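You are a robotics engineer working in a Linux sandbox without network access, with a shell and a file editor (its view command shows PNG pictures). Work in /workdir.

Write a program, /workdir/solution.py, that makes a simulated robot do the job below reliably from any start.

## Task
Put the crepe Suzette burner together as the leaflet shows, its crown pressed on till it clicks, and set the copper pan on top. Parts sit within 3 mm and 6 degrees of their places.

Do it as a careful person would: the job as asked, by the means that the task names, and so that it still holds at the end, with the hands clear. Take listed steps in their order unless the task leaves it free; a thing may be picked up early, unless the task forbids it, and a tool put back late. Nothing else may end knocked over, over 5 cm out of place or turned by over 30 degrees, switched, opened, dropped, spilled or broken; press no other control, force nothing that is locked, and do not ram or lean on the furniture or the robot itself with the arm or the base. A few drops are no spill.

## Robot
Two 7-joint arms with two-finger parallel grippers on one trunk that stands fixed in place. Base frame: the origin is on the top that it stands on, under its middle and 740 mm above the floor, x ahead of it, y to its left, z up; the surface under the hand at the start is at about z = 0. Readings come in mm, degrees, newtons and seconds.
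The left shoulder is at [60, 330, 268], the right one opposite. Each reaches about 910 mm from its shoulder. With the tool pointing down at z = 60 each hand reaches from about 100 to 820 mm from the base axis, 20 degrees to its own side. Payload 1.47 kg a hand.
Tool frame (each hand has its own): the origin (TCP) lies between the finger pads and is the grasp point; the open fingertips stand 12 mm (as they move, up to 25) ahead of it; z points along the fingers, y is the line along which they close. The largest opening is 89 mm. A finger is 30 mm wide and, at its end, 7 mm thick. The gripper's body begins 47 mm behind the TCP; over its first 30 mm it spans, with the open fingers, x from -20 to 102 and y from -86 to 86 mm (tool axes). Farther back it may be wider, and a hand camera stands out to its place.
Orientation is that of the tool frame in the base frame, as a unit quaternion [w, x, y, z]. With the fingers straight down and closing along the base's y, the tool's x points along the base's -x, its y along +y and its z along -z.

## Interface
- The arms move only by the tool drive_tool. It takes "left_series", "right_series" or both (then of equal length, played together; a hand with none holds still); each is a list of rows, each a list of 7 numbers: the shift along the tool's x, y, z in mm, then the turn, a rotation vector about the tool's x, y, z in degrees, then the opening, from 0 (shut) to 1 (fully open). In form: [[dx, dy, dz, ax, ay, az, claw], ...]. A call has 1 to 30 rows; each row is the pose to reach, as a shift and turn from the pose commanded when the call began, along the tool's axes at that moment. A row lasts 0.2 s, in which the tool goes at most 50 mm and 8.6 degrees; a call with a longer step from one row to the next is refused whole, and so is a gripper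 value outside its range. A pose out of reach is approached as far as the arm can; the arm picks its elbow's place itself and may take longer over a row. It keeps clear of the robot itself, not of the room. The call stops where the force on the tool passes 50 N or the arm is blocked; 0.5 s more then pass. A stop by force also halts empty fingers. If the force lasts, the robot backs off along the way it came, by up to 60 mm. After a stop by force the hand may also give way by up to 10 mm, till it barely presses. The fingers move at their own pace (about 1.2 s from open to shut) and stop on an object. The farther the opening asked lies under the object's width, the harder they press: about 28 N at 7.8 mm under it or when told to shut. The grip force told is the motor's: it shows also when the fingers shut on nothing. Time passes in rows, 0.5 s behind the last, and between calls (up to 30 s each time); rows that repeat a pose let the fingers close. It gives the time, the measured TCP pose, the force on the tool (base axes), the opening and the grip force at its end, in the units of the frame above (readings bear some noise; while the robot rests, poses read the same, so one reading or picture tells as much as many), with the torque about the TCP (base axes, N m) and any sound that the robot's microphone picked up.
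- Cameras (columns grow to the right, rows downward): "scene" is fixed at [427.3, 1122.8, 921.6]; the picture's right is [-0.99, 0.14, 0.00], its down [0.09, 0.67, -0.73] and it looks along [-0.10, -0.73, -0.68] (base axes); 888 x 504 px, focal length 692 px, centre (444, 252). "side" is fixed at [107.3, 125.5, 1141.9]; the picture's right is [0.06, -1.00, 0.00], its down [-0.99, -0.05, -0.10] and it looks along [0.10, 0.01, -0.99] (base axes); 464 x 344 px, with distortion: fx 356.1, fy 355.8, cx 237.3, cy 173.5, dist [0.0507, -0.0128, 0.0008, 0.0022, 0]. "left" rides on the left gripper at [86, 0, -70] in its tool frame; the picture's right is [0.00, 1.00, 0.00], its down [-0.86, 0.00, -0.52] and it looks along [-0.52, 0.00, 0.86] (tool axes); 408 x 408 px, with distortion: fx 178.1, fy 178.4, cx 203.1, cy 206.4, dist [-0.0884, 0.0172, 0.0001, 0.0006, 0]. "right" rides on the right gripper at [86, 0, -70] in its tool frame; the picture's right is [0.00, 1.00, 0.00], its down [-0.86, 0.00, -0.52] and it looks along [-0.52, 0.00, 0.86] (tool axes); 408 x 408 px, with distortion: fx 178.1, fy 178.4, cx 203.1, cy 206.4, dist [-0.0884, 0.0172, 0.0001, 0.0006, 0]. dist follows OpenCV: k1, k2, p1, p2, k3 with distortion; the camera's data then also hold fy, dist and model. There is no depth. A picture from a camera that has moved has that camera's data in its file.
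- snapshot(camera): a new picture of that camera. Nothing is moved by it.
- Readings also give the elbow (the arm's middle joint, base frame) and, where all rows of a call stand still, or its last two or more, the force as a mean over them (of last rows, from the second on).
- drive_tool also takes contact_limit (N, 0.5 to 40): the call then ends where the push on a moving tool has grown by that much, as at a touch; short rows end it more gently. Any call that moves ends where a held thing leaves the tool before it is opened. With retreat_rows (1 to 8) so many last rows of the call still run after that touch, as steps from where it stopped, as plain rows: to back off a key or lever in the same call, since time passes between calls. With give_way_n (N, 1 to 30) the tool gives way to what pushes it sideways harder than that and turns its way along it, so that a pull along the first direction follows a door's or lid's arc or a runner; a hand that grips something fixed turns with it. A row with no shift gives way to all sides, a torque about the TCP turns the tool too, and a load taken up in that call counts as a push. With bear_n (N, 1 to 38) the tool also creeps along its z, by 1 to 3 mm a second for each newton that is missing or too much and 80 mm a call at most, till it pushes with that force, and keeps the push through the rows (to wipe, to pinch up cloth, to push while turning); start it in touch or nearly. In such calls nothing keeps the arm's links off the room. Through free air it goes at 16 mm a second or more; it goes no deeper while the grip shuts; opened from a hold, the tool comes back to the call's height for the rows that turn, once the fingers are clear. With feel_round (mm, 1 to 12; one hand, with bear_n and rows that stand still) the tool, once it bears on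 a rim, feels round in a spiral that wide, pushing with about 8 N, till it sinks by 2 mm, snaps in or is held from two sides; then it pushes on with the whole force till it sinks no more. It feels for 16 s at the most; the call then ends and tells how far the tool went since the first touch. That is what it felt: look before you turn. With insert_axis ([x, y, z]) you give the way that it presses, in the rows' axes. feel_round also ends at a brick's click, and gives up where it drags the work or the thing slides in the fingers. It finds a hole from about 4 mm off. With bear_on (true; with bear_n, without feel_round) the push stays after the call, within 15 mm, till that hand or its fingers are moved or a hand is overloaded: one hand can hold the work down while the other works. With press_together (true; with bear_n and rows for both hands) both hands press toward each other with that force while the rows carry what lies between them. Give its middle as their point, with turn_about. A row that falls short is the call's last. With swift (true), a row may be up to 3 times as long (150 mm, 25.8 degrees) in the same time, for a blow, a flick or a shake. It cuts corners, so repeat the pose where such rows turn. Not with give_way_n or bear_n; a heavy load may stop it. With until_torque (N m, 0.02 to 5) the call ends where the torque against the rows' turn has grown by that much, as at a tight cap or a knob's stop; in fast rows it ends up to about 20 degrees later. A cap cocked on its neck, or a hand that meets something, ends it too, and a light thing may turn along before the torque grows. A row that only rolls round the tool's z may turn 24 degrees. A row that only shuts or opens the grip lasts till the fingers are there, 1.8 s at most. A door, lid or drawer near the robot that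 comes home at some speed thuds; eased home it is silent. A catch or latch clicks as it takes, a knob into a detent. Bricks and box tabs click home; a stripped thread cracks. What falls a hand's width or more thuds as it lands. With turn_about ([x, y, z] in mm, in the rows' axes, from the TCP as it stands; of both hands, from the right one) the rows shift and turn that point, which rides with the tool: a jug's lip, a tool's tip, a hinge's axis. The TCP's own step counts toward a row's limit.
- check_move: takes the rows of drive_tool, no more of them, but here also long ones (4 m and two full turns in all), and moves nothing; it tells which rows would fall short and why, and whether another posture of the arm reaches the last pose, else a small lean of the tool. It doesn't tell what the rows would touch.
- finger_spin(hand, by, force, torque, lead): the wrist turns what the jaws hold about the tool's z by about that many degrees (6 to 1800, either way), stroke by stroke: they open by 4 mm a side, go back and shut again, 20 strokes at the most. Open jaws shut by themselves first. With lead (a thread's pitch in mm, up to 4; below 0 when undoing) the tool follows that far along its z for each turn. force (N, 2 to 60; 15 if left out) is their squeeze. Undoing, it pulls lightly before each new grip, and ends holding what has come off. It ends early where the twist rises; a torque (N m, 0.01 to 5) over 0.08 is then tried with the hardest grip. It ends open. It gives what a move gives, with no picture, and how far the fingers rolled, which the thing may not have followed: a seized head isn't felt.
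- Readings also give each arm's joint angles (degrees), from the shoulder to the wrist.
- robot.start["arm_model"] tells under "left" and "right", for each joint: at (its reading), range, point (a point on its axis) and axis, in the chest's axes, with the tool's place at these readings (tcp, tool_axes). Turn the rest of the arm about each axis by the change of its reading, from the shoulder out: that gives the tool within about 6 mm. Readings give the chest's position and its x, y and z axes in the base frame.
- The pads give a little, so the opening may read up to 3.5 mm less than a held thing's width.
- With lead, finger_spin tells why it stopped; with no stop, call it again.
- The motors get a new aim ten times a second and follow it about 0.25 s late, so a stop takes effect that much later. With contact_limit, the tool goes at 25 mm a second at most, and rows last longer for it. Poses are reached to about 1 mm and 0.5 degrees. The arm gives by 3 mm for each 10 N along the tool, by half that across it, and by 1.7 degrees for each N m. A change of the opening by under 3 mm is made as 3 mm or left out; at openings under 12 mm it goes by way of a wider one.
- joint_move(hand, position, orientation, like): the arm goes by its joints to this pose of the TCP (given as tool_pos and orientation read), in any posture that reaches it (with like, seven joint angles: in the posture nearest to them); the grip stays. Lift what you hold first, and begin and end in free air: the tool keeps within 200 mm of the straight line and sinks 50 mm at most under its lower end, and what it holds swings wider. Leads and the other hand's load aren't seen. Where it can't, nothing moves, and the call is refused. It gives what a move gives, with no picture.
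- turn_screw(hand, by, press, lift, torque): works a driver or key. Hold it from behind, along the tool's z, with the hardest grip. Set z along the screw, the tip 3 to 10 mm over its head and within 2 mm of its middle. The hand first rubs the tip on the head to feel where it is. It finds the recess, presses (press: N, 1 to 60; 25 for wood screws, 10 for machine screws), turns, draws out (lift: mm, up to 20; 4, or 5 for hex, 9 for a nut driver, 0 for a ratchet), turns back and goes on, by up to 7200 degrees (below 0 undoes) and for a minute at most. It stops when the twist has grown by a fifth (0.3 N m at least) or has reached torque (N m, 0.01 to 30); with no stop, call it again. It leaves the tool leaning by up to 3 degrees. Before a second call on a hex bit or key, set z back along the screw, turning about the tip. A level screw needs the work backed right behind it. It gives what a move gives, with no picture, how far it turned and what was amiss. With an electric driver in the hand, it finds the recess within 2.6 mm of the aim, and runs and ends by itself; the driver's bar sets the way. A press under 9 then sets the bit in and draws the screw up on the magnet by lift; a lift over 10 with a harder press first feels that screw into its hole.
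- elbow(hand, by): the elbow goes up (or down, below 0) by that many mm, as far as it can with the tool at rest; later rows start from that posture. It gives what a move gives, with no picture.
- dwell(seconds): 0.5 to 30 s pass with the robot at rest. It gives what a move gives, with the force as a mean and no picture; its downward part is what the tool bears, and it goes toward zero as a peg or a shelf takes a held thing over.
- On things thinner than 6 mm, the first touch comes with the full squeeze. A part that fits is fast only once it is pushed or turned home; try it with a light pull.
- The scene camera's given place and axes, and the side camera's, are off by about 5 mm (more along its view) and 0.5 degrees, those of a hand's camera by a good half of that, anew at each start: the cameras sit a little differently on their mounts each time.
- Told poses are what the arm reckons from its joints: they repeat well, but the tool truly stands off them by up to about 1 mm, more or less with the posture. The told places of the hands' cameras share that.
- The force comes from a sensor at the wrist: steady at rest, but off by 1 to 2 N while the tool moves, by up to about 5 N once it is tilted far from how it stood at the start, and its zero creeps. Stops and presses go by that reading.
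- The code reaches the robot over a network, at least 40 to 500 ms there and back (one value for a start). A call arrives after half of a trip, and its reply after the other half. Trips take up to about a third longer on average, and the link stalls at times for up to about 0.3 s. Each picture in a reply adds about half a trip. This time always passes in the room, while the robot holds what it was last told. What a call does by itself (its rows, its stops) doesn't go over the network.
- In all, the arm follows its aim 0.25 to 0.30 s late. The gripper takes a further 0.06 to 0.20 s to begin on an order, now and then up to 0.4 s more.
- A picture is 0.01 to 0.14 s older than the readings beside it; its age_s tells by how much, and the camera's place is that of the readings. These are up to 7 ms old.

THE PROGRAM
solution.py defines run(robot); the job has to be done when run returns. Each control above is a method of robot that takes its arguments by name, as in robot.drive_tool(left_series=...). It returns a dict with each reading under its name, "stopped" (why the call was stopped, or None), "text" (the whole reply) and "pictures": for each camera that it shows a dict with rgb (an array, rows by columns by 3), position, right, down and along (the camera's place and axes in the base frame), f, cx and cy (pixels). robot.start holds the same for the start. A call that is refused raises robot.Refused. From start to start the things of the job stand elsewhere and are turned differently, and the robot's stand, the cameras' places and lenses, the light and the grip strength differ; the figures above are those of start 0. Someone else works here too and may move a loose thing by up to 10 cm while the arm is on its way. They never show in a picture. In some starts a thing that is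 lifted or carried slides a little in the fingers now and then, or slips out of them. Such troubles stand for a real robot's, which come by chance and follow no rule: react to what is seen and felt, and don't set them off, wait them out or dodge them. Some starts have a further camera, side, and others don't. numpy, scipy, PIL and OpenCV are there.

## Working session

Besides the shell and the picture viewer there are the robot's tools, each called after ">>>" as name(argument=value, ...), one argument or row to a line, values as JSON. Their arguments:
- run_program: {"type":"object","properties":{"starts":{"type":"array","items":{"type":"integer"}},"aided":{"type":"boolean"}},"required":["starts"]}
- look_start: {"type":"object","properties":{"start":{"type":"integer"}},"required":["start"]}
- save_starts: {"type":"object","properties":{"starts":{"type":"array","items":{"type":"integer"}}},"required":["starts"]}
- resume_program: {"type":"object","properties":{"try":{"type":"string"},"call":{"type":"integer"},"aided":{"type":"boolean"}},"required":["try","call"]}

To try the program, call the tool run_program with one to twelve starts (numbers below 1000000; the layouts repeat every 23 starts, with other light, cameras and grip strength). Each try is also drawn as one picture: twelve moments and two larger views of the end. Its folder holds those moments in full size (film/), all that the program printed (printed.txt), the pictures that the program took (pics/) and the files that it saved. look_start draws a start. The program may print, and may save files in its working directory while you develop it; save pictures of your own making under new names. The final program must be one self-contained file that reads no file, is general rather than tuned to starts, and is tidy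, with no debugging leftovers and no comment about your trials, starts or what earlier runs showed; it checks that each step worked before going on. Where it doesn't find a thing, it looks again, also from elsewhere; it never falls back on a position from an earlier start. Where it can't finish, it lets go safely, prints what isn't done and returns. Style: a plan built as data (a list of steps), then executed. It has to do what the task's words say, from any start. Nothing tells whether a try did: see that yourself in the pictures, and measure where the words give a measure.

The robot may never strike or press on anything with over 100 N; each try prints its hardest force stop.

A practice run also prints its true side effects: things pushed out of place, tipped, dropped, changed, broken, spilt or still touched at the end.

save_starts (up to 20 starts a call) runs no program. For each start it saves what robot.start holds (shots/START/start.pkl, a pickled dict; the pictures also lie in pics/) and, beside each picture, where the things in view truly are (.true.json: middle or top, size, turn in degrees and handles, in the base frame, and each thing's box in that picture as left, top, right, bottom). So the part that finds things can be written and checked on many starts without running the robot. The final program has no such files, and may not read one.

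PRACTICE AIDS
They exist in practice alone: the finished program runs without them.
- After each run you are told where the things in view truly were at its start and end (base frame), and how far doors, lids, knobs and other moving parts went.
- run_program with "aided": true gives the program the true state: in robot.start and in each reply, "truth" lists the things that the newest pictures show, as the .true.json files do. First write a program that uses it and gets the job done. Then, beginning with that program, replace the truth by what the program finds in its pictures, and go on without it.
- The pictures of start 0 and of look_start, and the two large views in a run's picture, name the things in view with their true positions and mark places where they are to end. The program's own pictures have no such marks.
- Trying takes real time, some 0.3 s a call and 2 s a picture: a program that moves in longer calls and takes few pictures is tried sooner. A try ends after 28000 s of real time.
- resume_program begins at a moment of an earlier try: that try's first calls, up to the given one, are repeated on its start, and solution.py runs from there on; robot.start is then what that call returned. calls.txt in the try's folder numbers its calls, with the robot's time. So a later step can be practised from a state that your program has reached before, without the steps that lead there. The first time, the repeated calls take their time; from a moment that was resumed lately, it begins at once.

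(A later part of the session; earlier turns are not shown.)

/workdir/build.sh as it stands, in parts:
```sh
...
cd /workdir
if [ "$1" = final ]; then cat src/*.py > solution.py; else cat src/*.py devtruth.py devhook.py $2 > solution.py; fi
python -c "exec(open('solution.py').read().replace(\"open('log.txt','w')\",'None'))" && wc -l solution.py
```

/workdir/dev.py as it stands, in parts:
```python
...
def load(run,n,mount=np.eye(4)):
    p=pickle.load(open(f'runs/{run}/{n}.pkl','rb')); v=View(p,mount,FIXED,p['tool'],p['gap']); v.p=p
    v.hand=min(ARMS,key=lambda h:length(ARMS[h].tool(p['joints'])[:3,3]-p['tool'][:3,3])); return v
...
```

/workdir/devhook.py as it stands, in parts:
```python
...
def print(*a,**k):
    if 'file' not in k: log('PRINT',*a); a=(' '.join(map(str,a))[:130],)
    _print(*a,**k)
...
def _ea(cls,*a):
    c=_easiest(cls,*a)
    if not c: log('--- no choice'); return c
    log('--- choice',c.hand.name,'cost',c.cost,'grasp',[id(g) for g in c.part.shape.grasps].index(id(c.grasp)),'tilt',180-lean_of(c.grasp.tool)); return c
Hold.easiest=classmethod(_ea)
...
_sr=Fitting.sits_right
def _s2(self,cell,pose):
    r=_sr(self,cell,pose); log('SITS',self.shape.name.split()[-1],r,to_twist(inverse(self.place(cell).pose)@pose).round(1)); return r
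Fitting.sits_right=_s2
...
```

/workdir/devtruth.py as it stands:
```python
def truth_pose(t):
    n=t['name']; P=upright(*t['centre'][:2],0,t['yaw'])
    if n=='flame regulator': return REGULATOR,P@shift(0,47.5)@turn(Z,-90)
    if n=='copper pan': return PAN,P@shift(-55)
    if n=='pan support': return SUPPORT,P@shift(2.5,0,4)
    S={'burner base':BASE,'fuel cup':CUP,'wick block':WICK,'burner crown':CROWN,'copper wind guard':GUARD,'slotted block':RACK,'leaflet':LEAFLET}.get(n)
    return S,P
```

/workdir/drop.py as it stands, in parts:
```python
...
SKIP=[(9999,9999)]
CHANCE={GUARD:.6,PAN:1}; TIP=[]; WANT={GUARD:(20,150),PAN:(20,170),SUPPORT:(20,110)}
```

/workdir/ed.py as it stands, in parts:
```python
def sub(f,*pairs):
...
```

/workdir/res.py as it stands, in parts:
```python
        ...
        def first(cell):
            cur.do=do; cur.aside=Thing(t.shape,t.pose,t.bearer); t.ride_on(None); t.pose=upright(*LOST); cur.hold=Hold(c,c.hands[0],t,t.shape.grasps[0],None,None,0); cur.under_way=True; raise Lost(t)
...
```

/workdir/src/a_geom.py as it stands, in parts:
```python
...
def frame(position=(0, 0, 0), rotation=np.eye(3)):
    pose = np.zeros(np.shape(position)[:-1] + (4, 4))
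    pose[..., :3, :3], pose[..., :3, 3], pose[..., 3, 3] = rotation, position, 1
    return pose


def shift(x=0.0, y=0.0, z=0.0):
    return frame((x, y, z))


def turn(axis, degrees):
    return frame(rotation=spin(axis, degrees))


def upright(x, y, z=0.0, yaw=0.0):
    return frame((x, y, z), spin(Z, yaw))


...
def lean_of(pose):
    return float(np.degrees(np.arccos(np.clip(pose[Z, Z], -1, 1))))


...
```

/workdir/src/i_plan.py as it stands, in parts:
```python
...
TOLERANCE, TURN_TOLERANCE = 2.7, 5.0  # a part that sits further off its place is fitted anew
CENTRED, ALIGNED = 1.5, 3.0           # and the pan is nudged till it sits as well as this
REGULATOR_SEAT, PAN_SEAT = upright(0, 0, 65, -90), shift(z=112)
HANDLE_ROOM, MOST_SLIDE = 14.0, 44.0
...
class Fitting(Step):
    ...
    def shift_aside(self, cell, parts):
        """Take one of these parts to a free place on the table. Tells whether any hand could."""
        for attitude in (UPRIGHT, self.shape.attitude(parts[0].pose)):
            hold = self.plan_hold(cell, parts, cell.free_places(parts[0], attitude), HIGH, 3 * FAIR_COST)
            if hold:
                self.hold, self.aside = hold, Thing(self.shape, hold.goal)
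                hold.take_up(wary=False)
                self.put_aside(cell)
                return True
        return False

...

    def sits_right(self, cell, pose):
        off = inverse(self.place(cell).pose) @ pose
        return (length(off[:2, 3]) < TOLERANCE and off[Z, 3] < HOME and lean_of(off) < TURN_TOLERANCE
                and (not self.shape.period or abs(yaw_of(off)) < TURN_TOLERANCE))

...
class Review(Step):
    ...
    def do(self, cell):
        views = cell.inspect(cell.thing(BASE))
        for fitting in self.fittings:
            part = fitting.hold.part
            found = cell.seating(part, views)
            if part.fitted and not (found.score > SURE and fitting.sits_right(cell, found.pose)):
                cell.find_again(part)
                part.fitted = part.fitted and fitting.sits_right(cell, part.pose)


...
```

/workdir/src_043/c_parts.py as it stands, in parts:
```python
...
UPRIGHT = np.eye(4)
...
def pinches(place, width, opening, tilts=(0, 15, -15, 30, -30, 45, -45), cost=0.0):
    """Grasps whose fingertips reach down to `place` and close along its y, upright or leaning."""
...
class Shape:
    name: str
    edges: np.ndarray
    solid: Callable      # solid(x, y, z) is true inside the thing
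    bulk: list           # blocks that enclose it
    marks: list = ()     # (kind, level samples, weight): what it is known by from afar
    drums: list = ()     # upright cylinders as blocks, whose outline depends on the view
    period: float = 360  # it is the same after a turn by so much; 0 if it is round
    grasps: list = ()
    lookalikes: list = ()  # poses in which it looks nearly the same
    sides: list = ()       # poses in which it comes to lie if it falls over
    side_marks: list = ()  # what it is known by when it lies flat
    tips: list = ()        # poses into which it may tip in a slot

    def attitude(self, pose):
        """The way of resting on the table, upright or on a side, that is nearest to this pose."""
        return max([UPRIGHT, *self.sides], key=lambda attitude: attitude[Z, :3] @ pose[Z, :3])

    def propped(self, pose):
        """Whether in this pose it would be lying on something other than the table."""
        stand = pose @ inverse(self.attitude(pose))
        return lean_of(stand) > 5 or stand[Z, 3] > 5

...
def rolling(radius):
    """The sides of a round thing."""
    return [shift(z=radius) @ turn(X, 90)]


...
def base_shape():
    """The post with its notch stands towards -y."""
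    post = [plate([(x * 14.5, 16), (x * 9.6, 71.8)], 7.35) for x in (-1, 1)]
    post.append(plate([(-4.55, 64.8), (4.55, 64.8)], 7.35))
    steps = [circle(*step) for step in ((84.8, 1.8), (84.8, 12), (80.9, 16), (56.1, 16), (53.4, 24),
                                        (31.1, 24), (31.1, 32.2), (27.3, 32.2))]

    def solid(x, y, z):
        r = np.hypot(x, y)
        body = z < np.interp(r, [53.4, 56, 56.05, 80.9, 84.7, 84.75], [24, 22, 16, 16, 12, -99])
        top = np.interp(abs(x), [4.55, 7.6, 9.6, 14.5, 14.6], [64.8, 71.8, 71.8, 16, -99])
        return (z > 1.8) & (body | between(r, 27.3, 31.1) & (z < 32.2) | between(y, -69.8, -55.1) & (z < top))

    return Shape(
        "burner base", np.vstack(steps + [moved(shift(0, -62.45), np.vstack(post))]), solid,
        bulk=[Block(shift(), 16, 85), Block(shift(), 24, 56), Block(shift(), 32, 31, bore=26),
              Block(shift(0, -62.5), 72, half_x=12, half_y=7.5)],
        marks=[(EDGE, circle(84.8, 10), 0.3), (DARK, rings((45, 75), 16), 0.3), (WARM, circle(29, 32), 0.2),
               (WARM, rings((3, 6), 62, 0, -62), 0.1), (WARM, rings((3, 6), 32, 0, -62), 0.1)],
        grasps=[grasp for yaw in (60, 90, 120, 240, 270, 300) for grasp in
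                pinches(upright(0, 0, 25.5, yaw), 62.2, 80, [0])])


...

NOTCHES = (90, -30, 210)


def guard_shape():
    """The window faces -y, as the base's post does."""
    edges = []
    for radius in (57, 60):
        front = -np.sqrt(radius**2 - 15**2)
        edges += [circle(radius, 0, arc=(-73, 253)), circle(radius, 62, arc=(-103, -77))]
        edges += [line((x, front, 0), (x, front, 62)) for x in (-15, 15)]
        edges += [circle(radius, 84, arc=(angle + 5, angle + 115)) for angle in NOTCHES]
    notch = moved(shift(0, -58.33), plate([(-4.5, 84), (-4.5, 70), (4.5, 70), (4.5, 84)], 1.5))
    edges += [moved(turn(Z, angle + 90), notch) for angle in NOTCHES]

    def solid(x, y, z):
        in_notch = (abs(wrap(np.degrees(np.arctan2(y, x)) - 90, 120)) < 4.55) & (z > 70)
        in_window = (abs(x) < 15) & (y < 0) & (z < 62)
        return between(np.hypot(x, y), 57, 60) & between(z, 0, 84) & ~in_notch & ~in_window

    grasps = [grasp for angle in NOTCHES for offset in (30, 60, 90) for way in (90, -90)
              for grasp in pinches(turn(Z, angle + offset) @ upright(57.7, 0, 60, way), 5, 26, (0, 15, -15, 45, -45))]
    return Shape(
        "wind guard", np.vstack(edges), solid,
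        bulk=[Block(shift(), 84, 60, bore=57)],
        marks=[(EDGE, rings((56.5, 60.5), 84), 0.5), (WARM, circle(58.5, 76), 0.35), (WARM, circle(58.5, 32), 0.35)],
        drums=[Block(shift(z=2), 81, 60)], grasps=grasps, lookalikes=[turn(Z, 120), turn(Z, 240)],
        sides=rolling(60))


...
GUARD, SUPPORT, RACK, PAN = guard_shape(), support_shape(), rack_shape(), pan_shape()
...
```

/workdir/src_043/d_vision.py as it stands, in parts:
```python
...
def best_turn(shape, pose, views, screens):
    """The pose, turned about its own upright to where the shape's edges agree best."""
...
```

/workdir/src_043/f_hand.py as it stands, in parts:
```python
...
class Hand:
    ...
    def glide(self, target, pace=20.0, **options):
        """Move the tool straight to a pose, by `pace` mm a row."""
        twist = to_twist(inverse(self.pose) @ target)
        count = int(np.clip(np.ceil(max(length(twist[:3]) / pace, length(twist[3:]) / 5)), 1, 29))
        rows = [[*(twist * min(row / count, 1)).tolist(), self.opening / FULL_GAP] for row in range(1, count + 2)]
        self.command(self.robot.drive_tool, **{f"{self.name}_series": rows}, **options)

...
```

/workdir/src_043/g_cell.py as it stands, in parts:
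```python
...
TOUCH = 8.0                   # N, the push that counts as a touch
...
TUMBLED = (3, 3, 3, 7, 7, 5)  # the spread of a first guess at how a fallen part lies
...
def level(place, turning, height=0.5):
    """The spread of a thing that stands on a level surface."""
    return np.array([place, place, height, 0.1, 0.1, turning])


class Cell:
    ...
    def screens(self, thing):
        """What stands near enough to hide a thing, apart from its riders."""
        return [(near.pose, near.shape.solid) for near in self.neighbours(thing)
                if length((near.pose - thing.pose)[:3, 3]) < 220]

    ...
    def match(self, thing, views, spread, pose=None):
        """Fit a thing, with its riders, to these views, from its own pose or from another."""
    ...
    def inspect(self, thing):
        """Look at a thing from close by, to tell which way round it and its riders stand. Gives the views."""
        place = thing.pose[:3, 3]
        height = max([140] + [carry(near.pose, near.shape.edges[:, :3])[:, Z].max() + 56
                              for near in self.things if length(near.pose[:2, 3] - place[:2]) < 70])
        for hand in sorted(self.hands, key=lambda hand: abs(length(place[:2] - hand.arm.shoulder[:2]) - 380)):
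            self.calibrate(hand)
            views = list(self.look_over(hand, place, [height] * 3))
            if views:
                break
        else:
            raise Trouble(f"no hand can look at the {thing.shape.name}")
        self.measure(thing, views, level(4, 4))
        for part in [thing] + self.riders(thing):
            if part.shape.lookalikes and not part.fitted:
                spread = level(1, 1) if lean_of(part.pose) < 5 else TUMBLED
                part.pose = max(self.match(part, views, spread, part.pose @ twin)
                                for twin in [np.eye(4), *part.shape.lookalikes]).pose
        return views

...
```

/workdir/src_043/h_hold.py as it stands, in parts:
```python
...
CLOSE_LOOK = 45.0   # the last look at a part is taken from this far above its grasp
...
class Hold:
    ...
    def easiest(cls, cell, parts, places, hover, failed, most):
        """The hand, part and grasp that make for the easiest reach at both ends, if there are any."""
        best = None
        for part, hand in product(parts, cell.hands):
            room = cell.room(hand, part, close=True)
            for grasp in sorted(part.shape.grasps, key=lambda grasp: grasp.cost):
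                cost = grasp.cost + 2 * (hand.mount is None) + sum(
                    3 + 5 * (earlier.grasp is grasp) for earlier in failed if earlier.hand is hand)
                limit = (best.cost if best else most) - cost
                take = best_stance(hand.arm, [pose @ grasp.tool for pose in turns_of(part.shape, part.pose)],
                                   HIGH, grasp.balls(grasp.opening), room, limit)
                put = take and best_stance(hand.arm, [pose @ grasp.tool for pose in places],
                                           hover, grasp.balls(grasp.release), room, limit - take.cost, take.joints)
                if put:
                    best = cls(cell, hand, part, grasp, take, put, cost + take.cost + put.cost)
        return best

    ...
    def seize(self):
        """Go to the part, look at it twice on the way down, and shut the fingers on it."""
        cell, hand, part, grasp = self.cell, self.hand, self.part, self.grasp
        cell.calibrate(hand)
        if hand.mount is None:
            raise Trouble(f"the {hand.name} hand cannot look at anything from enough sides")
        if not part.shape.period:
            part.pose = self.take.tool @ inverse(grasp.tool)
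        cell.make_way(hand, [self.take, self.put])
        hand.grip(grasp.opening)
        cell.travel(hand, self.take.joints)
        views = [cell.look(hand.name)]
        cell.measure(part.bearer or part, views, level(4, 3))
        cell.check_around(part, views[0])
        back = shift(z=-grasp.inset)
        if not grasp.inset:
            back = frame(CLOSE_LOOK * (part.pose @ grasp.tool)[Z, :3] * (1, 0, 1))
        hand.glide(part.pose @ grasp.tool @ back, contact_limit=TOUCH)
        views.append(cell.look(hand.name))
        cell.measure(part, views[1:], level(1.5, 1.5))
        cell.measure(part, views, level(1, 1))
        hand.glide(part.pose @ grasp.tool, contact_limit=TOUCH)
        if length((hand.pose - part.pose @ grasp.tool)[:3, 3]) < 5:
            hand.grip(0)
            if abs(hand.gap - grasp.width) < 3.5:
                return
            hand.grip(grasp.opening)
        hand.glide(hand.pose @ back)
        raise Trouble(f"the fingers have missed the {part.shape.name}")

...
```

```bash
cd /workdir && cat > p3.py <<'E'
from ed import sub
sub('c',
'''    grasps: list = ()
''','''    grasps: list = ()
    fallen_grasps: list = ()  # others for when it is not upright, if it needs them
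''',
'''    def propped(self, pose):''','''    def ways_up(self, pose):
        """The attitudes in which it may be set aside from this pose, the better first."""
        attitude = self.attitude(pose)
        return UPRIGHT, self.sides[0] if lean_of(attitude) > 135 else attitude

    def grasps_at(self, pose):
        return self.fallen_grasps if self.fallen_grasps and lean_of(pose) > 15 else self.grasps

    def propped(self, pose):''',
'''NOTCHES = (90, -30, 210)
''','''NOTCHES = (90, -30, 210)
GUARD_ON_HEAD = shift(z=84) @ turn(Y, 180)
''',
('''    grasps = [grasp for angle in NOTCHES for offset''','''    return Shape(
        "wind guard"'''),
'''    def on_rim(angles):
        return [grasp for angle in angles for way in (90, -90)
                for grasp in pinches(turn(Z, angle) @ upright(57.7, 0, 60, way), 5, 26, (0, 15, -15, 45, -45))]

    grasps = on_rim([angle + offset for angle in NOTCHES for offset in (30, 60, 90)])
    by_foot = [replace(grasp, tool=GUARD_ON_HEAD @ grasp.tool) for grasp in on_rim(range(0, 181, 45))]
''',
'''        sides=rolling(60))''','''        fallen_grasps=[replace(grasp, inset=45) for grasp in grasps + by_foot], sides=[*rolling(60), GUARD_ON_HEAD])''')
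sub('g',
'''                spread = level(1, 1) if lean_of(part.pose) < 5 else TUMBLED
                part.pose = max(self.match(part, views, spread, part.pose @ twin)
                                for twin in [np.eye(4), *part.shape.lookalikes]).pose
''','''                spread, poses = level(1, 1) if lean_of(part.pose) < 5 else TUMBLED, [part.pose]
                if part.shape is GUARD:
                    poses.append(best_turn(GUARD, part.pose @ GUARD_ON_HEAD, views, self.screens(part)))
                part.pose = max(self.match(part, views, spread, pose @ twin)
                                for pose in poses for twin in [UPRIGHT, *part.shape.lookalikes]).pose
''')
sub('h','sorted(part.shape.grasps, key','sorted(part.shape.grasps_at(part.pose), key',
'''            back = frame(CLOSE_LOOK * (part.pose @ grasp.tool)[Z, :3] * (1, 0, 1))
''','''            back = frame(CLOSE_LOOK * (part.pose @ grasp.tool)[Z, :3] * (1, 0, 1))
        elif lean_of(part.pose) > 15:
            hand.glide(hand.pose @ back, contact_limit=TOUCH)
''')
sub('i','for attitude in (UPRIGHT, self.shape.attitude(parts[0].pose)):','for attitude in self.shape.ways_up(parts[0].pose):',
'def sits_right(self, cell, pose):','def sits_right(self, cell, pose, play=0.0):',
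'< TOLERANCE and off','< TOLERANCE + play and off',
'fitting.sits_right(cell, found.pose))','fitting.sits_right(cell, found.pose, PLAY))',
'fitting.sits_right(cell, part.pose)\n','fitting.sits_right(cell, part.pose, PLAY)\n',
'''REGULATOR_SEAT, PAN_SEAT =''','''PLAY = 2.0                            # a fitted part may shift so far along with its mate
REGULATOR_SEAT, PAN_SEAT =''')
sub('devhook.py','for g in c.part.shape.grasps]','for g in c.part.shape.grasps_at(c.part.pose)]','def _s2(self,cell,pose):\n    r=_sr(self,cell,pose)','def _s2(self,cell,pose,*a):\n    r=_sr(self,cell,pose,*a)')
sub('drop.py','GUARD:.6,PAN:1','GUARD:1,PAN:1','GUARD:(20,150)','GUARD:(35,100)')
E
python p3.py && ./build.sh dev drop.py && grep -n "lookalikes: \|sides: \|side_marks: \|tips: \|fallen_grasps: " src/c_parts.py
```

```text
2557 solution.py
89:    fallen_grasps: list = ()  # others for when it is not upright, if it needs them
90:    lookalikes: list = ()  # poses in which it looks nearly the same
91:    sides: list = ()       # poses in which it comes to lie if it falls over
92:    side_marks: list = ()  # what it is known by when it lies flat
93:    tips: list = ()        # poses into which it may tip in a slot
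```

>>> run_program(
  starts=[46,49,54,51],
  aided=true,
)

```text
start 46: the program ran to its end; ended at 1981 s after 839 calls; force stops 0; side effects: none; picture: runs/050_start46/film.png
truly, at the start (base frame, mm): burner base middle [194.0, 187.0, 36.0], turned 8.0 degrees; fuel cup middle [195.0, 392.0, 18.0], turned -125.0 degrees; wick block middle [484.0, 403.0, 27.0], turned 21.0 degrees; flame regulator middle [446.0, 162.0, 8.0], turned -18.0 degrees; copper wind guard middle [138.0, -127.0, 42.0], turned 14.0 degrees; pan support middle [323.0, 493.0, 29.0], turned -92.0 degrees; pan support middle [368.0, 492.0, 29.0], turned -92.0 degrees; pan support middle [413.0, 490.0, 29.0], turned -92.0 degrees; copper pan middle [480.0, -332.0, 22.0], turned -15.0 degrees; burner crown middle [390.0, 322.0, 7.0], turned -42.0 degrees; leaflet middle [665.0, 36.0, 133.0], turned -90.0 degrees; slotted block middle [368.0, 490.0, 8.0], turned -92.0 degrees; can of fruit middle [707.0, -370.0, 58.0], turned -96.0 degrees
truly, at the end (base frame, mm): burner base middle [194.0, 187.0, 36.0], turned 8.0 degrees; flame regulator middle [201.0, 140.0, 72.0], turned 8.0 degrees; copper wind guard middle [195.0, 188.0, 58.0], turned 9.0 degrees; pan support middle [151.0, 153.0, 95.0], turned -142.0 degrees; pan support middle [186.0, 243.0, 95.0], turned 99.0 degrees; pan support middle [247.0, 167.0, 95.0], turned -22.0 degrees; copper pan middle [248.0, 196.0, 134.0], turned 8.0 degrees; burner crown middle [194.0, 187.0, 57.0], turned -64.0 degrees; slotted block middle [367.0, 489.0, 8.0], turned -92.0 degrees
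set the wind guard over them: the wind guard is not where it was
set the wind guard over them: the wind guard is not where it was
set pan support 1 in its notch: the pan support is not where it was
set the pan on top: the copper pan is not where it was
lay the regulator on the crown: the flame regulator is not where it was
set pan support 1 in its notch: the pan support is not where it was
The burner is put together and the pan is on top.

start 49: the program ran to its end; ended at 780 s after 394 calls; force stops 0; side effects: none; picture: runs/050_start49/film.png
truly, at the start (base frame, mm): burner base middle [254.0, 267.0, 36.0], turned -163.0 degrees; fuel cup middle [459.0, 190.0, 18.0], turned 117.0 degrees; wick block middle [302.0, 613.0, 27.0], turned 63.0 degrees; flame regulator middle [480.0, 327.0, 8.0], turned 150.0 degrees; copper wind guard middle [315.0, 61.0, 42.0], turned -1.0 degrees; pan support middle [291.0, 442.0, 29.0], turned -102.0 degrees; pan support middle [335.0, 433.0, 29.0], turned -102.0 degrees; pan support middle [379.0, 423.0, 29.0], turned -102.0 degrees; copper pan middle [499.0, -277.0, 22.0], turned -87.0 degrees; burner crown middle [143.0, 485.0, 7.0], turned 177.0 degrees; leaflet middle [661.0, 150.0, 133.0], turned -90.0 degrees
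truly, at the end (base frame, mm): burner base middle [254.0, 267.0, 36.0], turned -163.0 degrees; fuel cup middle [254.0, 267.0, 42.0], turned 163.0 degrees; wick block middle [254.0, 268.0, 55.0], turned 5.0 degrees; flame regulator middle [240.0, 313.0, 72.0], turned -163.0 degrees; copper wind guard middle [254.0, 267.0, 58.0], turned -163.0 degrees; pan support middle [200.0, 279.0, 95.0], turned 167.0 degrees; pan support middle [293.0, 308.0, 95.0], turned 48.0 degrees; pan support middle [271.0, 213.0, 95.0], turned -73.0 degrees; copper pan middle [201.0, 252.0, 134.0], turned -164.0 degrees; burner crown middle [254.0, 267.0, 57.0], turned 149.0 degrees; slotted block middle [334.0, 431.0, 8.0], turned -102.0 degrees
set the fuel cup in the base's ring: the fuel cup is not where it was
set the wind guard over them: the wind guard is not where it was
The burner is put together and the pan is on top.

start 54: the program ran to its end; ended at 1530 s after 701 calls; force stops 0; side effects: none; picture: runs/050_start54/film.png
truly, at the start (base frame, mm): burner base middle [205.0, -108.0, 36.0], turned 35.0 degrees; fuel cup middle [0.0, 189.0, 18.0], turned 12.0 degrees; wick block middle [391.0, 310.0, 27.0], turned 110.0 degrees; flame regulator middle [429.0, -143.0, 8.0], turned -2.0 degrees; copper wind guard middle [210.0, -325.0, 42.0], turned 100.0 degrees; pan support middle [313.0, 172.0, 29.0], turned -118.0 degrees; pan support middle [353.0, 151.0, 29.0], turned -118.0 degrees; pan support middle [393.0, 130.0, 29.0], turned -118.0 degrees; copper pan middle [195.0, -559.0, 22.0], turned -163.0 degrees; burner crown middle [175.0, 109.0, 7.0], turned -131.0 degrees; leaflet middle [608.0, -210.0, 133.0], turned -91.0 degrees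; slotted block middle [352.0, 149.0, 8.0], turned -118.0 degrees; can of fruit middle [657.0, -670.0, 58.0], turned -96.0 degrees
truly, at the end (base frame, mm): burner base middle [205.0, -108.0, 36.0], turned 35.0 degrees; fuel cup middle [205.0, -109.0, 42.0], turned -30.0 degrees; wick block middle [205.0, -109.0, 55.0], turned 38.0 degrees; flame regulator middle [232.0, -148.0, 72.0], turned 35.0 degrees; copper wind guard middle [206.0, -108.0, 58.0], turned 35.0 degrees; pan support middle [183.0, -159.0, 95.0], turned -115.0 degrees; pan support middle [262.0, -102.0, 95.0], turned 6.0 degrees; pan support middle [173.0, -62.0, 95.0], turned 126.0 degrees; copper pan middle [249.0, -77.0, 134.0], turned 35.0 degrees; burner crown middle [205.0, -109.0, 57.0], turned -112.0 degrees
set the fuel cup in the base's ring: the fuel cup is not where it was
set the wind guard over them: the wind guard is not where it was
set pan support 1 in its notch: the pan support is not where it was
set the pan on top: the copper pan is not where it was
take the pan support off the burner: the pan support is not where it was
The burner is put together and the pan is on top.

start 51: the program ran to its end; ended at 452 s after 209 calls; force stops 0; side effects: none; picture: runs/050_start51/film.png
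truly, at the start (base frame, mm): burner base middle [245.0, -195.0, 36.0], turned -90.0 degrees; fuel cup middle [32.0, -124.0, 18.0], turned 78.0 degrees; wick block middle [312.0, 257.0, 27.0], turned 145.0 degrees; flame regulator middle [353.0, -3.0, 8.0], turned 113.0 degrees; copper wind guard middle [236.0, -383.0, 42.0], turned 86.0 degrees; pan support middle [241.0, 124.0, 29.0], turned -59.0 degrees; pan support middle [279.0, 147.0, 29.0], turned -59.0 degrees; pan support middle [318.0, 170.0, 29.0], turned -59.0 degrees; copper pan middle [199.0, -640.0, 22.0], turned 148.0 degrees; burner crown middle [172.0, -28.0, 7.0], turned -176.0 degrees; leaflet middle [567.0, -326.0, 133.0], turned -100.0 degrees; slotted block middle [280.0, 145.0, 8.0], turned -59.0 degrees; can of fruit middle [657.0, -720.0, 58.0], turned -96.0 degrees; bag of sugar middle [657.0, 320.0, 69.0], turned -100.0 degrees
truly, at the end (base frame, mm): burner base middle [245.0, -195.0, 36.0], turned -90.0 degrees; fuel cup middle [245.0, -195.0, 42.0], turned 153.0 degrees; wick block middle [244.0, -195.0, 55.0], turned 154.0 degrees; flame regulator middle [196.0, -195.0, 72.0], turned -89.0 degrees; copper wind guard middle [396.0, -238.0, 60.0], turned -117.0 degrees; pan support middle [241.0, 124.0, 29.0], turned -59.0 degrees; pan support middle [279.0, 147.0, 29.0], turned -59.0 degrees; pan support middle [318.0, 170.0, 29.0], turned -59.0 degrees; copper pan middle [199.0, -640.0, 22.0], turned 148.0 degrees; burner crown middle [245.0, -195.0, 57.0], turned -177.0 degrees
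set the wind guard over them: the wind guard is not where it was
take the wind guard off the burner: no hand can reach it
take the wind guard off the burner: no hand can reach it
take the wind guard off the burner: no hand can reach it
take the wind guard off the burner: no hand can reach it
take the wind guard off the burner: no hand can reach it
take the wind guard off the burner: no hand can reach it
take the wind guard off the burner: no hand can reach it
Not done: set the wind guard over them; see which way the pan supports face; set pan support 1 in its notch; set pan support 2 in
```

```bash
cd /workdir && for s in 46 54 49 51; do echo "== $s"; awk '/===== set the wind/{f=1} f' runs/050_start$s/log.txt | grep -E "DROP|=====|SITS.*False|left the|no choice" | sed -E 's/===== //; s/ (the|pan|wind|in its notch|burner|flame)//g; s/see whether fitted parts still sit right/REVIEW/; s/\.[0-9]+//g; s/, /,/g' | cut -c1-60 | uniq | tr '\n' ';'; echo; done; python - <<'E'
import pickle,glob
n=len(glob.glob('runs/050_start51/v*.pkl')); p=pickle.load(open(f'runs/050_start51/v{n}.pkl','rb')); print(n)
import numpy as np; np.set_printoptions(suppress=True,precision=2)
for a,P,b in p['things']:
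    if a=='wind guard': print(P)
E
```

```text
== 46
260 set guard overm;293 DROP guard [43,-38,112];422 take guard off;476 REVIEW;591 see which way supports face;612 set support 1;631 drive l [367,470,83] F [-0,-1,0] gap 0 N23 STOP stopped ;705 set support 2;751 set support 3;800 set on top;838 DROP copper [63,-82,166];864 take copper off;948 REVIEW;1175 SITS support False [2,0,0,-0,-7,2];1287 SITS support False [2,0,-0,-0,-7,3];1287 SITS support False [1,-0,-0,0,-0,5];1347 SITS support False [0,0,0,0,-0,5];1347 take copper off;1347 take support off;1400 take support off;1443 take support off;1498 take guard off;1547 lay regulator on crown;1567 drive r [202,119,137] F [0,1,-1] gap 0 N12 STOP stopped;1648 take copper off;1648 take support off;1648 set guard overm;1701 take copper off;1701 set support 1;1726 drive l [312,-315,80] F [-1,0,1] gap 0 N23 STOP stopped;1815 take copper off;1815 set support 2;1864 take copper off;1864 set support 3;1974 take hands away;
== 54
349 set guard overm;384 joint l [305,-278,168] F [-0,-1,0] gap 0 N21 q [69,42,-1;414 take guard off;414 REVIEW;486 see which way supports face;502 set support 1;528 joint l [273,38,64] F [-0,-0,1] gap 0 N21 q [39,-2,15,15;580 REVIEW;647 set support 2;699 set support 3;750 set on top;788 DROP copper [118,-109,125];801 take copper off;801 REVIEW;895 SITS support False [-0,-0,-0,-0,8,0];965 take copper off;965 take support off;1000 drive l [366,-52,126] F [-1,-0,1] gap 0 N20 STOP stoppe;1031 take support off;1083 take support off;1122 take guard off;1167 lay regulator on crown;1209 take copper off;1209 take support off;1209 set guard overm;1270 take copper off;1270 set support 1;1325 take copper off;1325 set support 2;1364 take copper off;1364 set support 3;1364 --- no choice;1522 take hands away;
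== 49
333 set guard overm;369 DROP guard [45,-31,121];441 take guard off;496 REVIEW;565 see which way supports face;583 set support 1;623 set support 2;669 set support 3;707 set on top;774 take hands away;
== 51
281 set guard overm;308 DROP guard [46,-49,110];427 take guard off;427 --- no choice;
78
[[  -0.46   -0.02    0.89  359.38]
 [  -0.89   -0.03   -0.46 -218.92]
 [   0.03   -1.     -0.     60.19]
 [   0.      0.      0.      1.  ]]
```

```bash
cd /workdir; ls; cp -r src src_050; wc -l src/*; cat build.sh; cat drop.py
```

```text
HE.pkl
HV.pkl
bench.py
build.sh
ck.py
crop.py
dev.py
devfit.py
devhook.py
devlib.py
devtruth.py
drop.py
e1.py
e2.py
ed.py
ev.sh
exp1.py
fails
feas.py
ff.sh
fin.py
fit1.py
fit2.py
fit3.py
fp.py
fp2.py
geo.py
hb.py
hb2.py
hb_support0.pkl
hb_support1.pkl
hough.py
hv.py
ih.py
ih2.py
kin.py
lay.py
lay2.py
lg.sh
m1.py
m2.py
meas.py
mkres.py
mot.py
mot.sh
mot2.py
mot_out.txt
o.png
o0.pkl
o0.txt
o1.pkl
o1.txt
offs.py
ovl.py
ovl2.py
p1.py
p2.py
p3.py
panfit.py
pantest.py
par.sh
pg.py
pics
pk.py
q1.py
q2.py
q3.py
q4.py
q4s.py
q5.py
res.py
rs.py
runs
sd.py
sg.py
sheet.png
sheet.py
shots
show.py
show_truth.py
sl.py
slips.py
solution.py
src
src_014
src_019
src_023
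src_025
src_026
src_027
src_033
src_039
src_043
start0
sv.py
t1.py
t10.py
t11.py
t12.py
t2.py
t3.py
t4.py
t5.py
t6.py
t7.py
t8.py
t9.py
tb.py
tg.py
v
    91 src/a_geom.py
   301 src/b_arm.py
   364 src/c_parts.py
   401 src/d_vision.py
    59 src/e_reach.py
   130 src/f_hand.py
   431 src/g_cell.py
   217 src/h_hold.py
   438 src/i_plan.py
  2432 total
#!/bin/bash
cd /workdir
if [ "$1" = final ]; then cat src/*.py > solution.py; else cat src/*.py devtruth.py devhook.py $2 > solution.py; fi
python -c "exec(open('solution.py').read().replace(\"open('log.txt','w')\",'None'))" && wc -l solution.py
# practice only: let parts fall at random points of the carry, to exercise the recovery
_D=dict(at=None,done=set(),rng=None)
_lowp=Arm.low_path
def _lp(self,guide,balls,room):
    path=_lowp(self,guide,balls,room); _D['at']=None
    c=_S['cell']; h=[k for k in c.hands if k.arm is self][0]; b=c.thing(BASE).pose[:2,3]
    if _D['rng'] is None: _D['rng']=np.random.default_rng(int(abs(c.robot.start['left_tool_pos'][0]*1000+c.robot.start['pictures']['scene']['position'][0]*77)))
    if not path or not h.load or id(h.load) in _D['done'] or min(length(b-k) for k in SKIP)<45: return path
    _D['done'].add(id(h.load))
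    if _D['rng'].random()>CHANCE.get(h.load.shape,0): return path
    Q=[(i,q) for i,(a,e) in enumerate(zip(path,path[1:])) for q in np.linspace(a,e,12)[1:]]
    P=np.array([(self.tool(q)@h.load.local)[:2,3] for _,q in Q]); d=length(P-b); want=_D['rng'].uniform(*WANT[h.load.shape])
    i,q=Q[abs(length(P-b)-want).argmin()]; _D['at']=q
    return path[:i+1]+[q]+path[i+1:]
Arm.low_path=_lp
_sw=Hand.swing
def _s(self,goal):
    r=_sw(self,goal)
    if goal is _D['at']:
        _D['at']=None; log('DROP',self.load.shape.name,self.load.pose[:3,3]-np.r_[_S['cell'].thing(BASE).pose[:2,3],0])
        if self.load.shape in TIP:
            p=self.load.pose[:3,3]; self.glide(shift(z=30)@self.pose); p=self.pose[:3,3]
            self.glide(frame(p)@turn(Z,yaw_of(self.pose))@turn(Y,_D['rng'].choice([-50,50]))@turn(Z,-yaw_of(self.pose))@frame(-p)@self.pose,contact_limit=8)
        self.grip(min(self.gap+16,89)); self.grip(0)
        if self.load: thing,self.load=self.load,None; thing.ride_on(None); raise Lost(thing)
    return r
Hand.swing=_s
_ci=Cell.__init__
def _i(self,r): _ci(self,r); _S['cell']=self
Cell.__init__=_i
SKIP=[(9999,9999)]
CHANCE={GUARD:1,PAN:1}; TIP=[]; WANT={GUARD:(35,100),PAN:(20,170),SUPPORT:(20,110)}
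```

```bash
cd /workdir; cat src/i_plan.py
```

```text
# ----------------------------------------------------------------------------
# The steps of the job. Each can be begun again from wherever a trouble left it.
# ----------------------------------------------------------------------------

ATTEMPTS = 7
TOLERANCE, TURN_TOLERANCE = 2.7, 5.0  # a part that sits further off its place is fitted anew
CENTRED, ALIGNED = 1.5, 3.0           # and the pan is nudged till it sits as well as this
PLAY = 2.0                            # a fitted part may shift so far along with its mate
REGULATOR_SEAT, PAN_SEAT = upright(0, 0, 65, -90), shift(z=112)
HANDLE_ROOM, MOST_SLIDE = 14.0, 44.0
CLICK = "snap"
OPEN_TO_KNOCKS = (REGULATOR, GUARD, SUPPORT)


class Step:
    earlier = ()  # the fittings that it may undo, if its part falls or jams

    def repairs(self):
        """Steps that have to be done first, because of an earlier trouble."""
        return ()

    def put_aside(self, cell):
        """Set down safely whatever the step has in hand."""


class FindLeaflet(Step):
    """The leaflet and the wall behind it bound the space that the arms may use."""

    title = "find the leaflet"

    def do(self, cell):
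        views = [cell.view(*shown) for shown in cell.robot.start["pictures"].items()]
        for nod in (20, -40, 20, None):
            chart = Chart(views, (-300, -1000), (1200, 1000), 6.0)
            allowed = between(length(chart.places), 300, 950) & (chart.places[..., X] > 0)
            pose, likeness = chart.candidates(LEAFLET, allowed, 1)[0]
            if likeness > 0.6:
                cell.things.append(Thing(LEAFLET, fit(LEAFLET, pose, views, level(5, 2, 2)).pose))
                return
            if nod:
                for hand in cell.hands:
                    hand.glide(hand.pose @ turn(Y, nod), contact_limit=TOUCH)
                views += [cell.look(hand.name) for hand in cell.hands]
        raise Trouble("the leaflet is nowhere to be seen")


class FindParts(Step):
    title = "find the parts"

    def __init__(self):
        self.missing = [BASE, PAN, GUARD, RACK, CROWN, WICK, REGULATOR, CUP]
        self.bearings = cycle([(80, 15, -50), (110, 50, -20), (95, 30, -5)])
        self.views = []

    def do(self, cell):
        self.views += cell.sweep(next(self.bearings))
        chart, allowed = cell.table_chart(self.views)
        for closely in (False, False, True):
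            for shape in list(self.missing):
                thing = Thing(shape, UPRIGHT)
                found, rival, *_ = leads = cell.pick_out(thing, chart, allowed)
                sure = found.promise > max(PROMISING, rival.promise + LEAD)
                if closely and not sure:
                    found = cell.close_in(thing, leads)
                    sure = found.merit > FOUND
                if sure:
                    cell.things.append(Thing(shape, found.pose))
                    self.missing.remove(shape)
        if self.missing:
            raise Trouble(f"the {self.missing[0].name} is nowhere to be seen")
        self.views.clear()
        rack = cell.thing(RACK)
        cell.things += [Thing(SUPPORT, rack.pose @ slot @ shift(2.5), rack) for slot in SLOTS]


@dataclass
class Inspect(Step):
    title: str
    shape: Shape

    def do(self, cell):
        cell.inspect(cell.thing(self.shape))


@dataclass
class Fitting(Step):
    """Take a part, set it in its place on the burner and see that it sits there."""

    title: str
    shape: Shape
    seat: np.ndarray  # its pose on the base
    mate: Shape       # the part that it has to fit
    hover: float      # it is brought to this height above its seat
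    poise: float      # and lined up at this one

    def __post_init__(self):
        self.hold = self.aside = None
        self.failed, self.attempts = [], 0
        self.under_way = False

    def middle(self, cell):
        """The base's pose, shifted under the part's mate, wherever that has come to sit."""
        base, mate = cell.thing(BASE), cell.thing(self.mate)
        return upright(*mate.pose[:2, 3], base.pose[Z, 3], yaw_of((mate if self.mate.period else base).pose))

    def place(self, cell):
        return Thing(self.shape, self.middle(cell) @ self.seat, cell.thing(BASE))

    def choices(self, cell):
        """Lists of the poses in which the part may end, the better list first."""
        return [turns_of(self.shape, self.place(cell).pose)]

    def plan_hold(self, cell, parts, places, hover, most):
        return Hold.easiest(cell, parts, places, hover, self.failed, most)

    def do(self, cell):
        self.attempts += 1
        with self.handling(cell):
            if not self.hold or not self.hold.part.fitted:
                self.bring(cell)
            self.check(cell)
        self.under_way = False

    def repairs(self):
        """After a mishap the earlier parts are looked over, and any that is out of place is fitted anew."""
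        if not (self.earlier and self.under_way) or self.hold.part.fitted or self.hold.hand.load:
            return
        self.under_way = False
        if self.shape is not SUPPORT:
            yield TakeOff(self)
        yield Review(self.earlier)
        for index, step in enumerate(self.earlier):
            if not step.hold.part.fitted:
                yield from (TakeOff(later) for later in [self, *self.earlier[:index:-1]]
                            if later.shape is not step.shape)
                yield step

    @contextmanager
    def handling(self, cell):
        """Leave things so after a trouble that the step can be begun again."""
        try:
            yield
        except Lost as lost:
            if self.hold and lost.thing is self.hold.part and not lost.thing.bearer:
                self.guess_fall(cell, lost.thing)
            raise
        except Trouble:
            self.failed += [self.hold] if self.hold else []
            self.put_aside(cell)
            raise

    def guess_fall(self, cell, part):
        """A part that has slipped out right over its old place or its new one is first looked for there."""
        for place in (self.aside, self.place(cell)):
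            if place.bearer and length((part.pose - place.pose)[:2, 3]) < 15:
                part.ride_on(place.bearer)
                part.pose, part.fitted = place.pose, place is not self.aside

    def fetch(self, cell):
        """Take the part up. If no hand can bring it to its place in one go, it is first set aside."""
        for tries in (1, 2, 3):
            parts = [self.hold.part] if self.hold else [
                thing for thing in cell.things if thing.shape is self.shape and not thing.fitted]
            for places in self.choices(cell)[:tries]:
                hold = self.plan_hold(cell, parts, places, self.hover, FAIR_COST)
                if hold:
                    self.hold, self.seat = hold, inverse(self.middle(cell)) @ hold.goal
                    if not self.aside or not (hold.part.bearer or self.shape.propped(hold.part.pose)):
                        self.aside = Thing(self.shape, hold.part.pose, hold.part.bearer)
                    hold.take_up(wary=self.attempts <= ATTEMPTS // 2)
                    return
            if not self.shift_aside(cell, parts) and not parts[0].bearer:
                cell.draw_out(parts[0])
            self.failed = []
        raise Trouble(f"no hand can bring the {self.shape.name} to its place")

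    def shift_aside(self, cell, parts):
        """Take one of these parts to a free place on the table. Tells whether any hand could."""
        for attitude in self.shape.ways_up(parts[0].pose):
            hold = self.plan_hold(cell, parts, cell.free_places(parts[0], attitude), HIGH, 3 * FAIR_COST)
            if hold:
                self.hold, self.aside = hold, Thing(self.shape, hold.goal)
                hold.take_up(wary=False)
                self.put_aside(cell)
                return True
        return False

    def bring(self, cell):
        if not self.hold or not self.hold.hand.load:
            self.fetch(cell)
        self.hold.hand.heard, self.under_way = "", True
        if not self.hold.set_down(self.place(cell), self.hover, self.poise):
            raise Trouble(f"the {self.shape.name} does not go in")
        self.hold.let_go(cell.thing(BASE))
        self.hold.part.pose, self.hold.part.fitted = self.place(cell).pose, True

    def last_looks(self, cell):
        hand = self.hold.hand
        if hand.pose[Z, 3] > hand.free_height - CLOSE_LOOK:
            yield from cell.look_over(hand, cell.thing(BASE).pose[:3, 3], (210, 210))
        else:
            for height in (CLOSE_LOOK, self.hover - 10):
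                hand.rise(height)
                yield cell.look(hand.name)

    def measure(self, cell):
        """See how the part has come to sit."""
        part, base, views = self.hold.part, cell.thing(BASE), list(self.last_looks(cell))
        part.ride_on(None)
        try:
            views = cell.anchored(base, views)
        finally:
            part.ride_on(base)
        found = cell.seating(part, views)
        if found.score < SURE:
            raise Lost(part)
        part.pose = found.pose

    def sits_right(self, cell, pose, play=0.0):
        off = inverse(self.place(cell).pose) @ pose
        return (length(off[:2, 3]) < TOLERANCE + play and off[Z, 3] < HOME and lean_of(off) < TURN_TOLERANCE
                and (not self.shape.period or abs(yaw_of(off)) < TURN_TOLERANCE))

    def check(self, cell):
        self.measure(cell)
        if not self.sits_right(cell, self.hold.part.pose):
            self.hold.part.fitted = False
            if self.shape.tips:
                cell.find_again(self.hold.part)
            raise Trouble(f"the {self.shape.name} does not sit right")

    def put_aside(self, cell):
        if self.hold and self.hold.hand.load:
            try:
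                self.hold.set_down(self.aside, HIGH, 25)
            except Lost:
                raise
            except Trouble:
                self.hold.lower()
            self.hold.let_go(self.aside.bearer)
            self.hold.hand.withdraw()


class PanFitting(Fitting):
    def choices(self, cell):
        """The handle points as in the leaflet if there is room for it, else any way in which there is."""
        poses = [self.middle(cell) @ turn(Z, yaw) @ PAN_SEAT for yaw in range(0, 360, 20)]
        as_shown = [poses[:1]] if cell.handle_room(PAN, poses[0]) > HANDLE_ROOM - 5 else []
        return as_shown + [[pose for pose in poses if cell.handle_room(PAN, pose) > 35]]

    def plan_hold(self, cell, parts, places, hover, most):
        """The pan would work loose if it were tipped."""
        spurned = list(self.failed)
        for _ in range(4):
            hold = Hold.easiest(cell, parts, places, hover, spurned, most)
            if hold is None or hold.keeps_level():
                return hold
            spurned.append(hold)
        return None

    def last_looks(self, cell):
        """From above the pan hides the burner, so it is looked at aslant."""
        return cell.look_over(self.hold.hand, cell.thing(BASE).pose[:3, 3], (210, 210, 210), (-0.4, -0.2, -0.7))

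    def measure(self, cell):
        """Nothing centres the pan but the hand, so it is nudged by whatever it is off."""
        super().measure(cell)
        for _ in range(4):
            off = inverse(self.place(cell).pose) @ self.hold.part.pose
            goal = self.hold.part.pose @ inverse(upright(*off[:2, 3], 0, yaw_of(off)))
            settled = length(off[:2, 3]) < CENTRED and abs(yaw_of(off)) < ALIGNED
            if settled or lean_of(off) > TURN_TOLERANCE or not self.hold.nudge_to(goal):
                break
            super().measure(cell)


class TakeOff(Step):
    """Set the part of a fitting aside, if it lies on the burner."""

    def __init__(self, fitting):
        self.fitting, self.title = fitting, f"take the {fitting.shape.name} off the burner"

    def do(self, cell):
        part = self.fitting.hold.part
        if part.bearer is cell.thing(BASE) or not part.bearer and part.shape.propped(part.pose):
            part.fitted = False
            with self.fitting.handling(cell):
                if not self.fitting.shift_aside(cell, [part]):
                    raise Trouble("no hand can reach it")

    def put_aside(self, cell):
        self.fitting.put_aside(cell)


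@dataclass
class Review(Step):
    fittings: list
    title = "see whether the fitted parts still sit right"

    def do(self, cell):
        views = cell.inspect(cell.thing(BASE))
        for fitting in self.fittings:
            part = fitting.hold.part
            found = cell.seating(part, views)
            if part.fitted and not (found.score > SURE and fitting.sits_right(cell, found.pose, PLAY)):
                cell.find_again(part)
                part.fitted = part.fitted and fitting.sits_right(cell, part.pose, PLAY)


class MakeRoom(Step):
    """Slide the base a little by its ring, if a handle would otherwise meet the robot or the leaflet."""

    title = "make room for the handles"

    def __init__(self):
        self.moved = np.zeros(3)

    def do(self, cell):
        base = cell.thing(BASE)
        for _ in range(2):
            slide = self.best_slide(cell, base)
            hold = slide.any() and Hold.easiest(cell, [base], [base.pose], CLOSE_LOOK, [], 2 * FAIR_COST)
            if hold:
                hold.seize()
                before = base.pose
                hold.slide(slide)
                self.moved += (base.pose - before)[:3, 3]

    def best_slide(self, cell, base):
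        blocks = cell.stand + [block.placed(near.pose) for near in cell.neighbours(base) for block in near.shape.bulk]

        def drawback(slide):
            pose = frame(slide) @ base.pose
            gap = min(block.distance(carry(pose, circle(90, 10)[:, :3])).min() for block in blocks)
            return (2 * length(slide) + slide.any() * (max(50 - gap, 0) + 1000 * (gap < 8))
                    + 20 * max(HANDLE_ROOM - cell.handle_room(REGULATOR, pose @ REGULATOR_SEAT), 0)
                    + 130 * (cell.handle_room(PAN, pose @ PAN_SEAT) < HANDLE_ROOM))

        slides = [spin(Z, bearing) @ (distance, 0, 0) for bearing in range(0, 360, 15)
                  for distance in np.linspace(9, MOST_SLIDE - 0.1, 6)]
        return min([np.zeros(3)] + [slide for slide in slides if length(self.moved + slide) < MOST_SLIDE],
                   key=drawback)


class PressCrown(Step):
    """Push on the crown with the fingertips, one to each side of the stem, unless it has clicked."""

    title = "press the crown on till it clicks"
    gap = 26.0

    def do(self, cell):
        crown = cell.thing(CROWN)
        if not any(CLICK in hand.heard for hand in cell.hands):
            self.press(cell, crown)
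        crown.local[Z, 3] = 50

    def press(self, cell, crown):
        top = carry(crown.pose, (0, 0, 14))
        hand, touching = cell.reach_over(crown, top, self.gap)
        cell.measure(crown.bearer, [cell.look(hand.name)], level(3, 2))
        touching = frame(carry(crown.pose, (0, 0, 14)) - top) @ touching
        hand.glide(shift(z=4) @ touching, contact_limit=TOUCH)
        for push in (20, 38):
            hand.glide(shift(z=-18) @ touching, pace=1, contact_limit=push)
            hand.glide(shift(z=4) @ touching)
            if CLICK in hand.heard:
                return
        raise Trouble("the crown has not clicked")


class StandBack(Step):
    title = "take the hands away"

    def do(self, cell):
        for hand in cell.hands:
            cell.make_way(hand)


def build_plan():
    """The job, in the order of the leaflet's drawings."""
    plan = [
        FindLeaflet(),
        FindParts(),
        Fitting("set the fuel cup in the base's ring", CUP, shift(z=24), BASE, hover=80, poise=16),
        Fitting("put the wick block in the cup", WICK, shift(z=28), CUP, hover=70, poise=38),
        Fitting("set the crown over the stem", CROWN, shift(z=52), WICK, hover=60, poise=36),
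        PressCrown(),
        MakeRoom(),
        Fitting("lay the regulator on the crown", REGULATOR, REGULATOR_SEAT, WICK, hover=50, poise=26),
        Inspect("see where the wind guard has its window", GUARD),
        Fitting("set the wind guard over them", GUARD, shift(z=16), BASE, hover=95, poise=62),
        Inspect("see which way the pan supports face", RACK),
        *[Fitting(f"set pan support {number} in its notch", SUPPORT, turn(Z, notch) @ shift(58.5, 0, 70), GUARD,
                  hover=60, poise=37) for number, notch in enumerate(NOTCHES, 1)],
        PanFitting("set the pan on top", PAN, PAN_SEAT, BASE, hover=48, poise=15),
        StandBack(),
    ]
    fittings = [step for step in plan if isinstance(step, Fitting)]
    for index, fitting in enumerate(fittings):
        fitting.earlier = [before for before in fittings[:index] if before.shape in OPEN_TO_KNOCKS]
    return plan


def carry_out(step, cell):
    """Do a step. After a trouble, look for whatever has gone astray and begin it again."""
    astray = None
    for _ in range(ATTEMPTS):
        try:
            if astray:
                cell.find_again(astray)
                astray = None
            if not all(carry_out(repair, cell) for repair in step.repairs()):
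                break
            step.do(cell)
            return True
        except Trouble as trouble:
            print(f"{step.title}: {trouble}")
            if isinstance(trouble, Lost):
                astray = trouble.thing
            elif astray and not cell.wanted(astray):
                astray = None
    with suppress(Trouble):
        step.put_aside(cell)
    return False


def run(robot):
    cell, plan = Cell(robot), build_plan()
    for index, step in enumerate(plan):
        if not carry_out(step, cell):
            with suppress(Trouble):
                StandBack().do(cell)
            undone = [before for before in step.earlier if not before.hold.part.fitted]
            print("Not done:", "; ".join(left.title for left in undone + plan[index:]))
            return
    print("The burner is put together and the pan is on top.")
```

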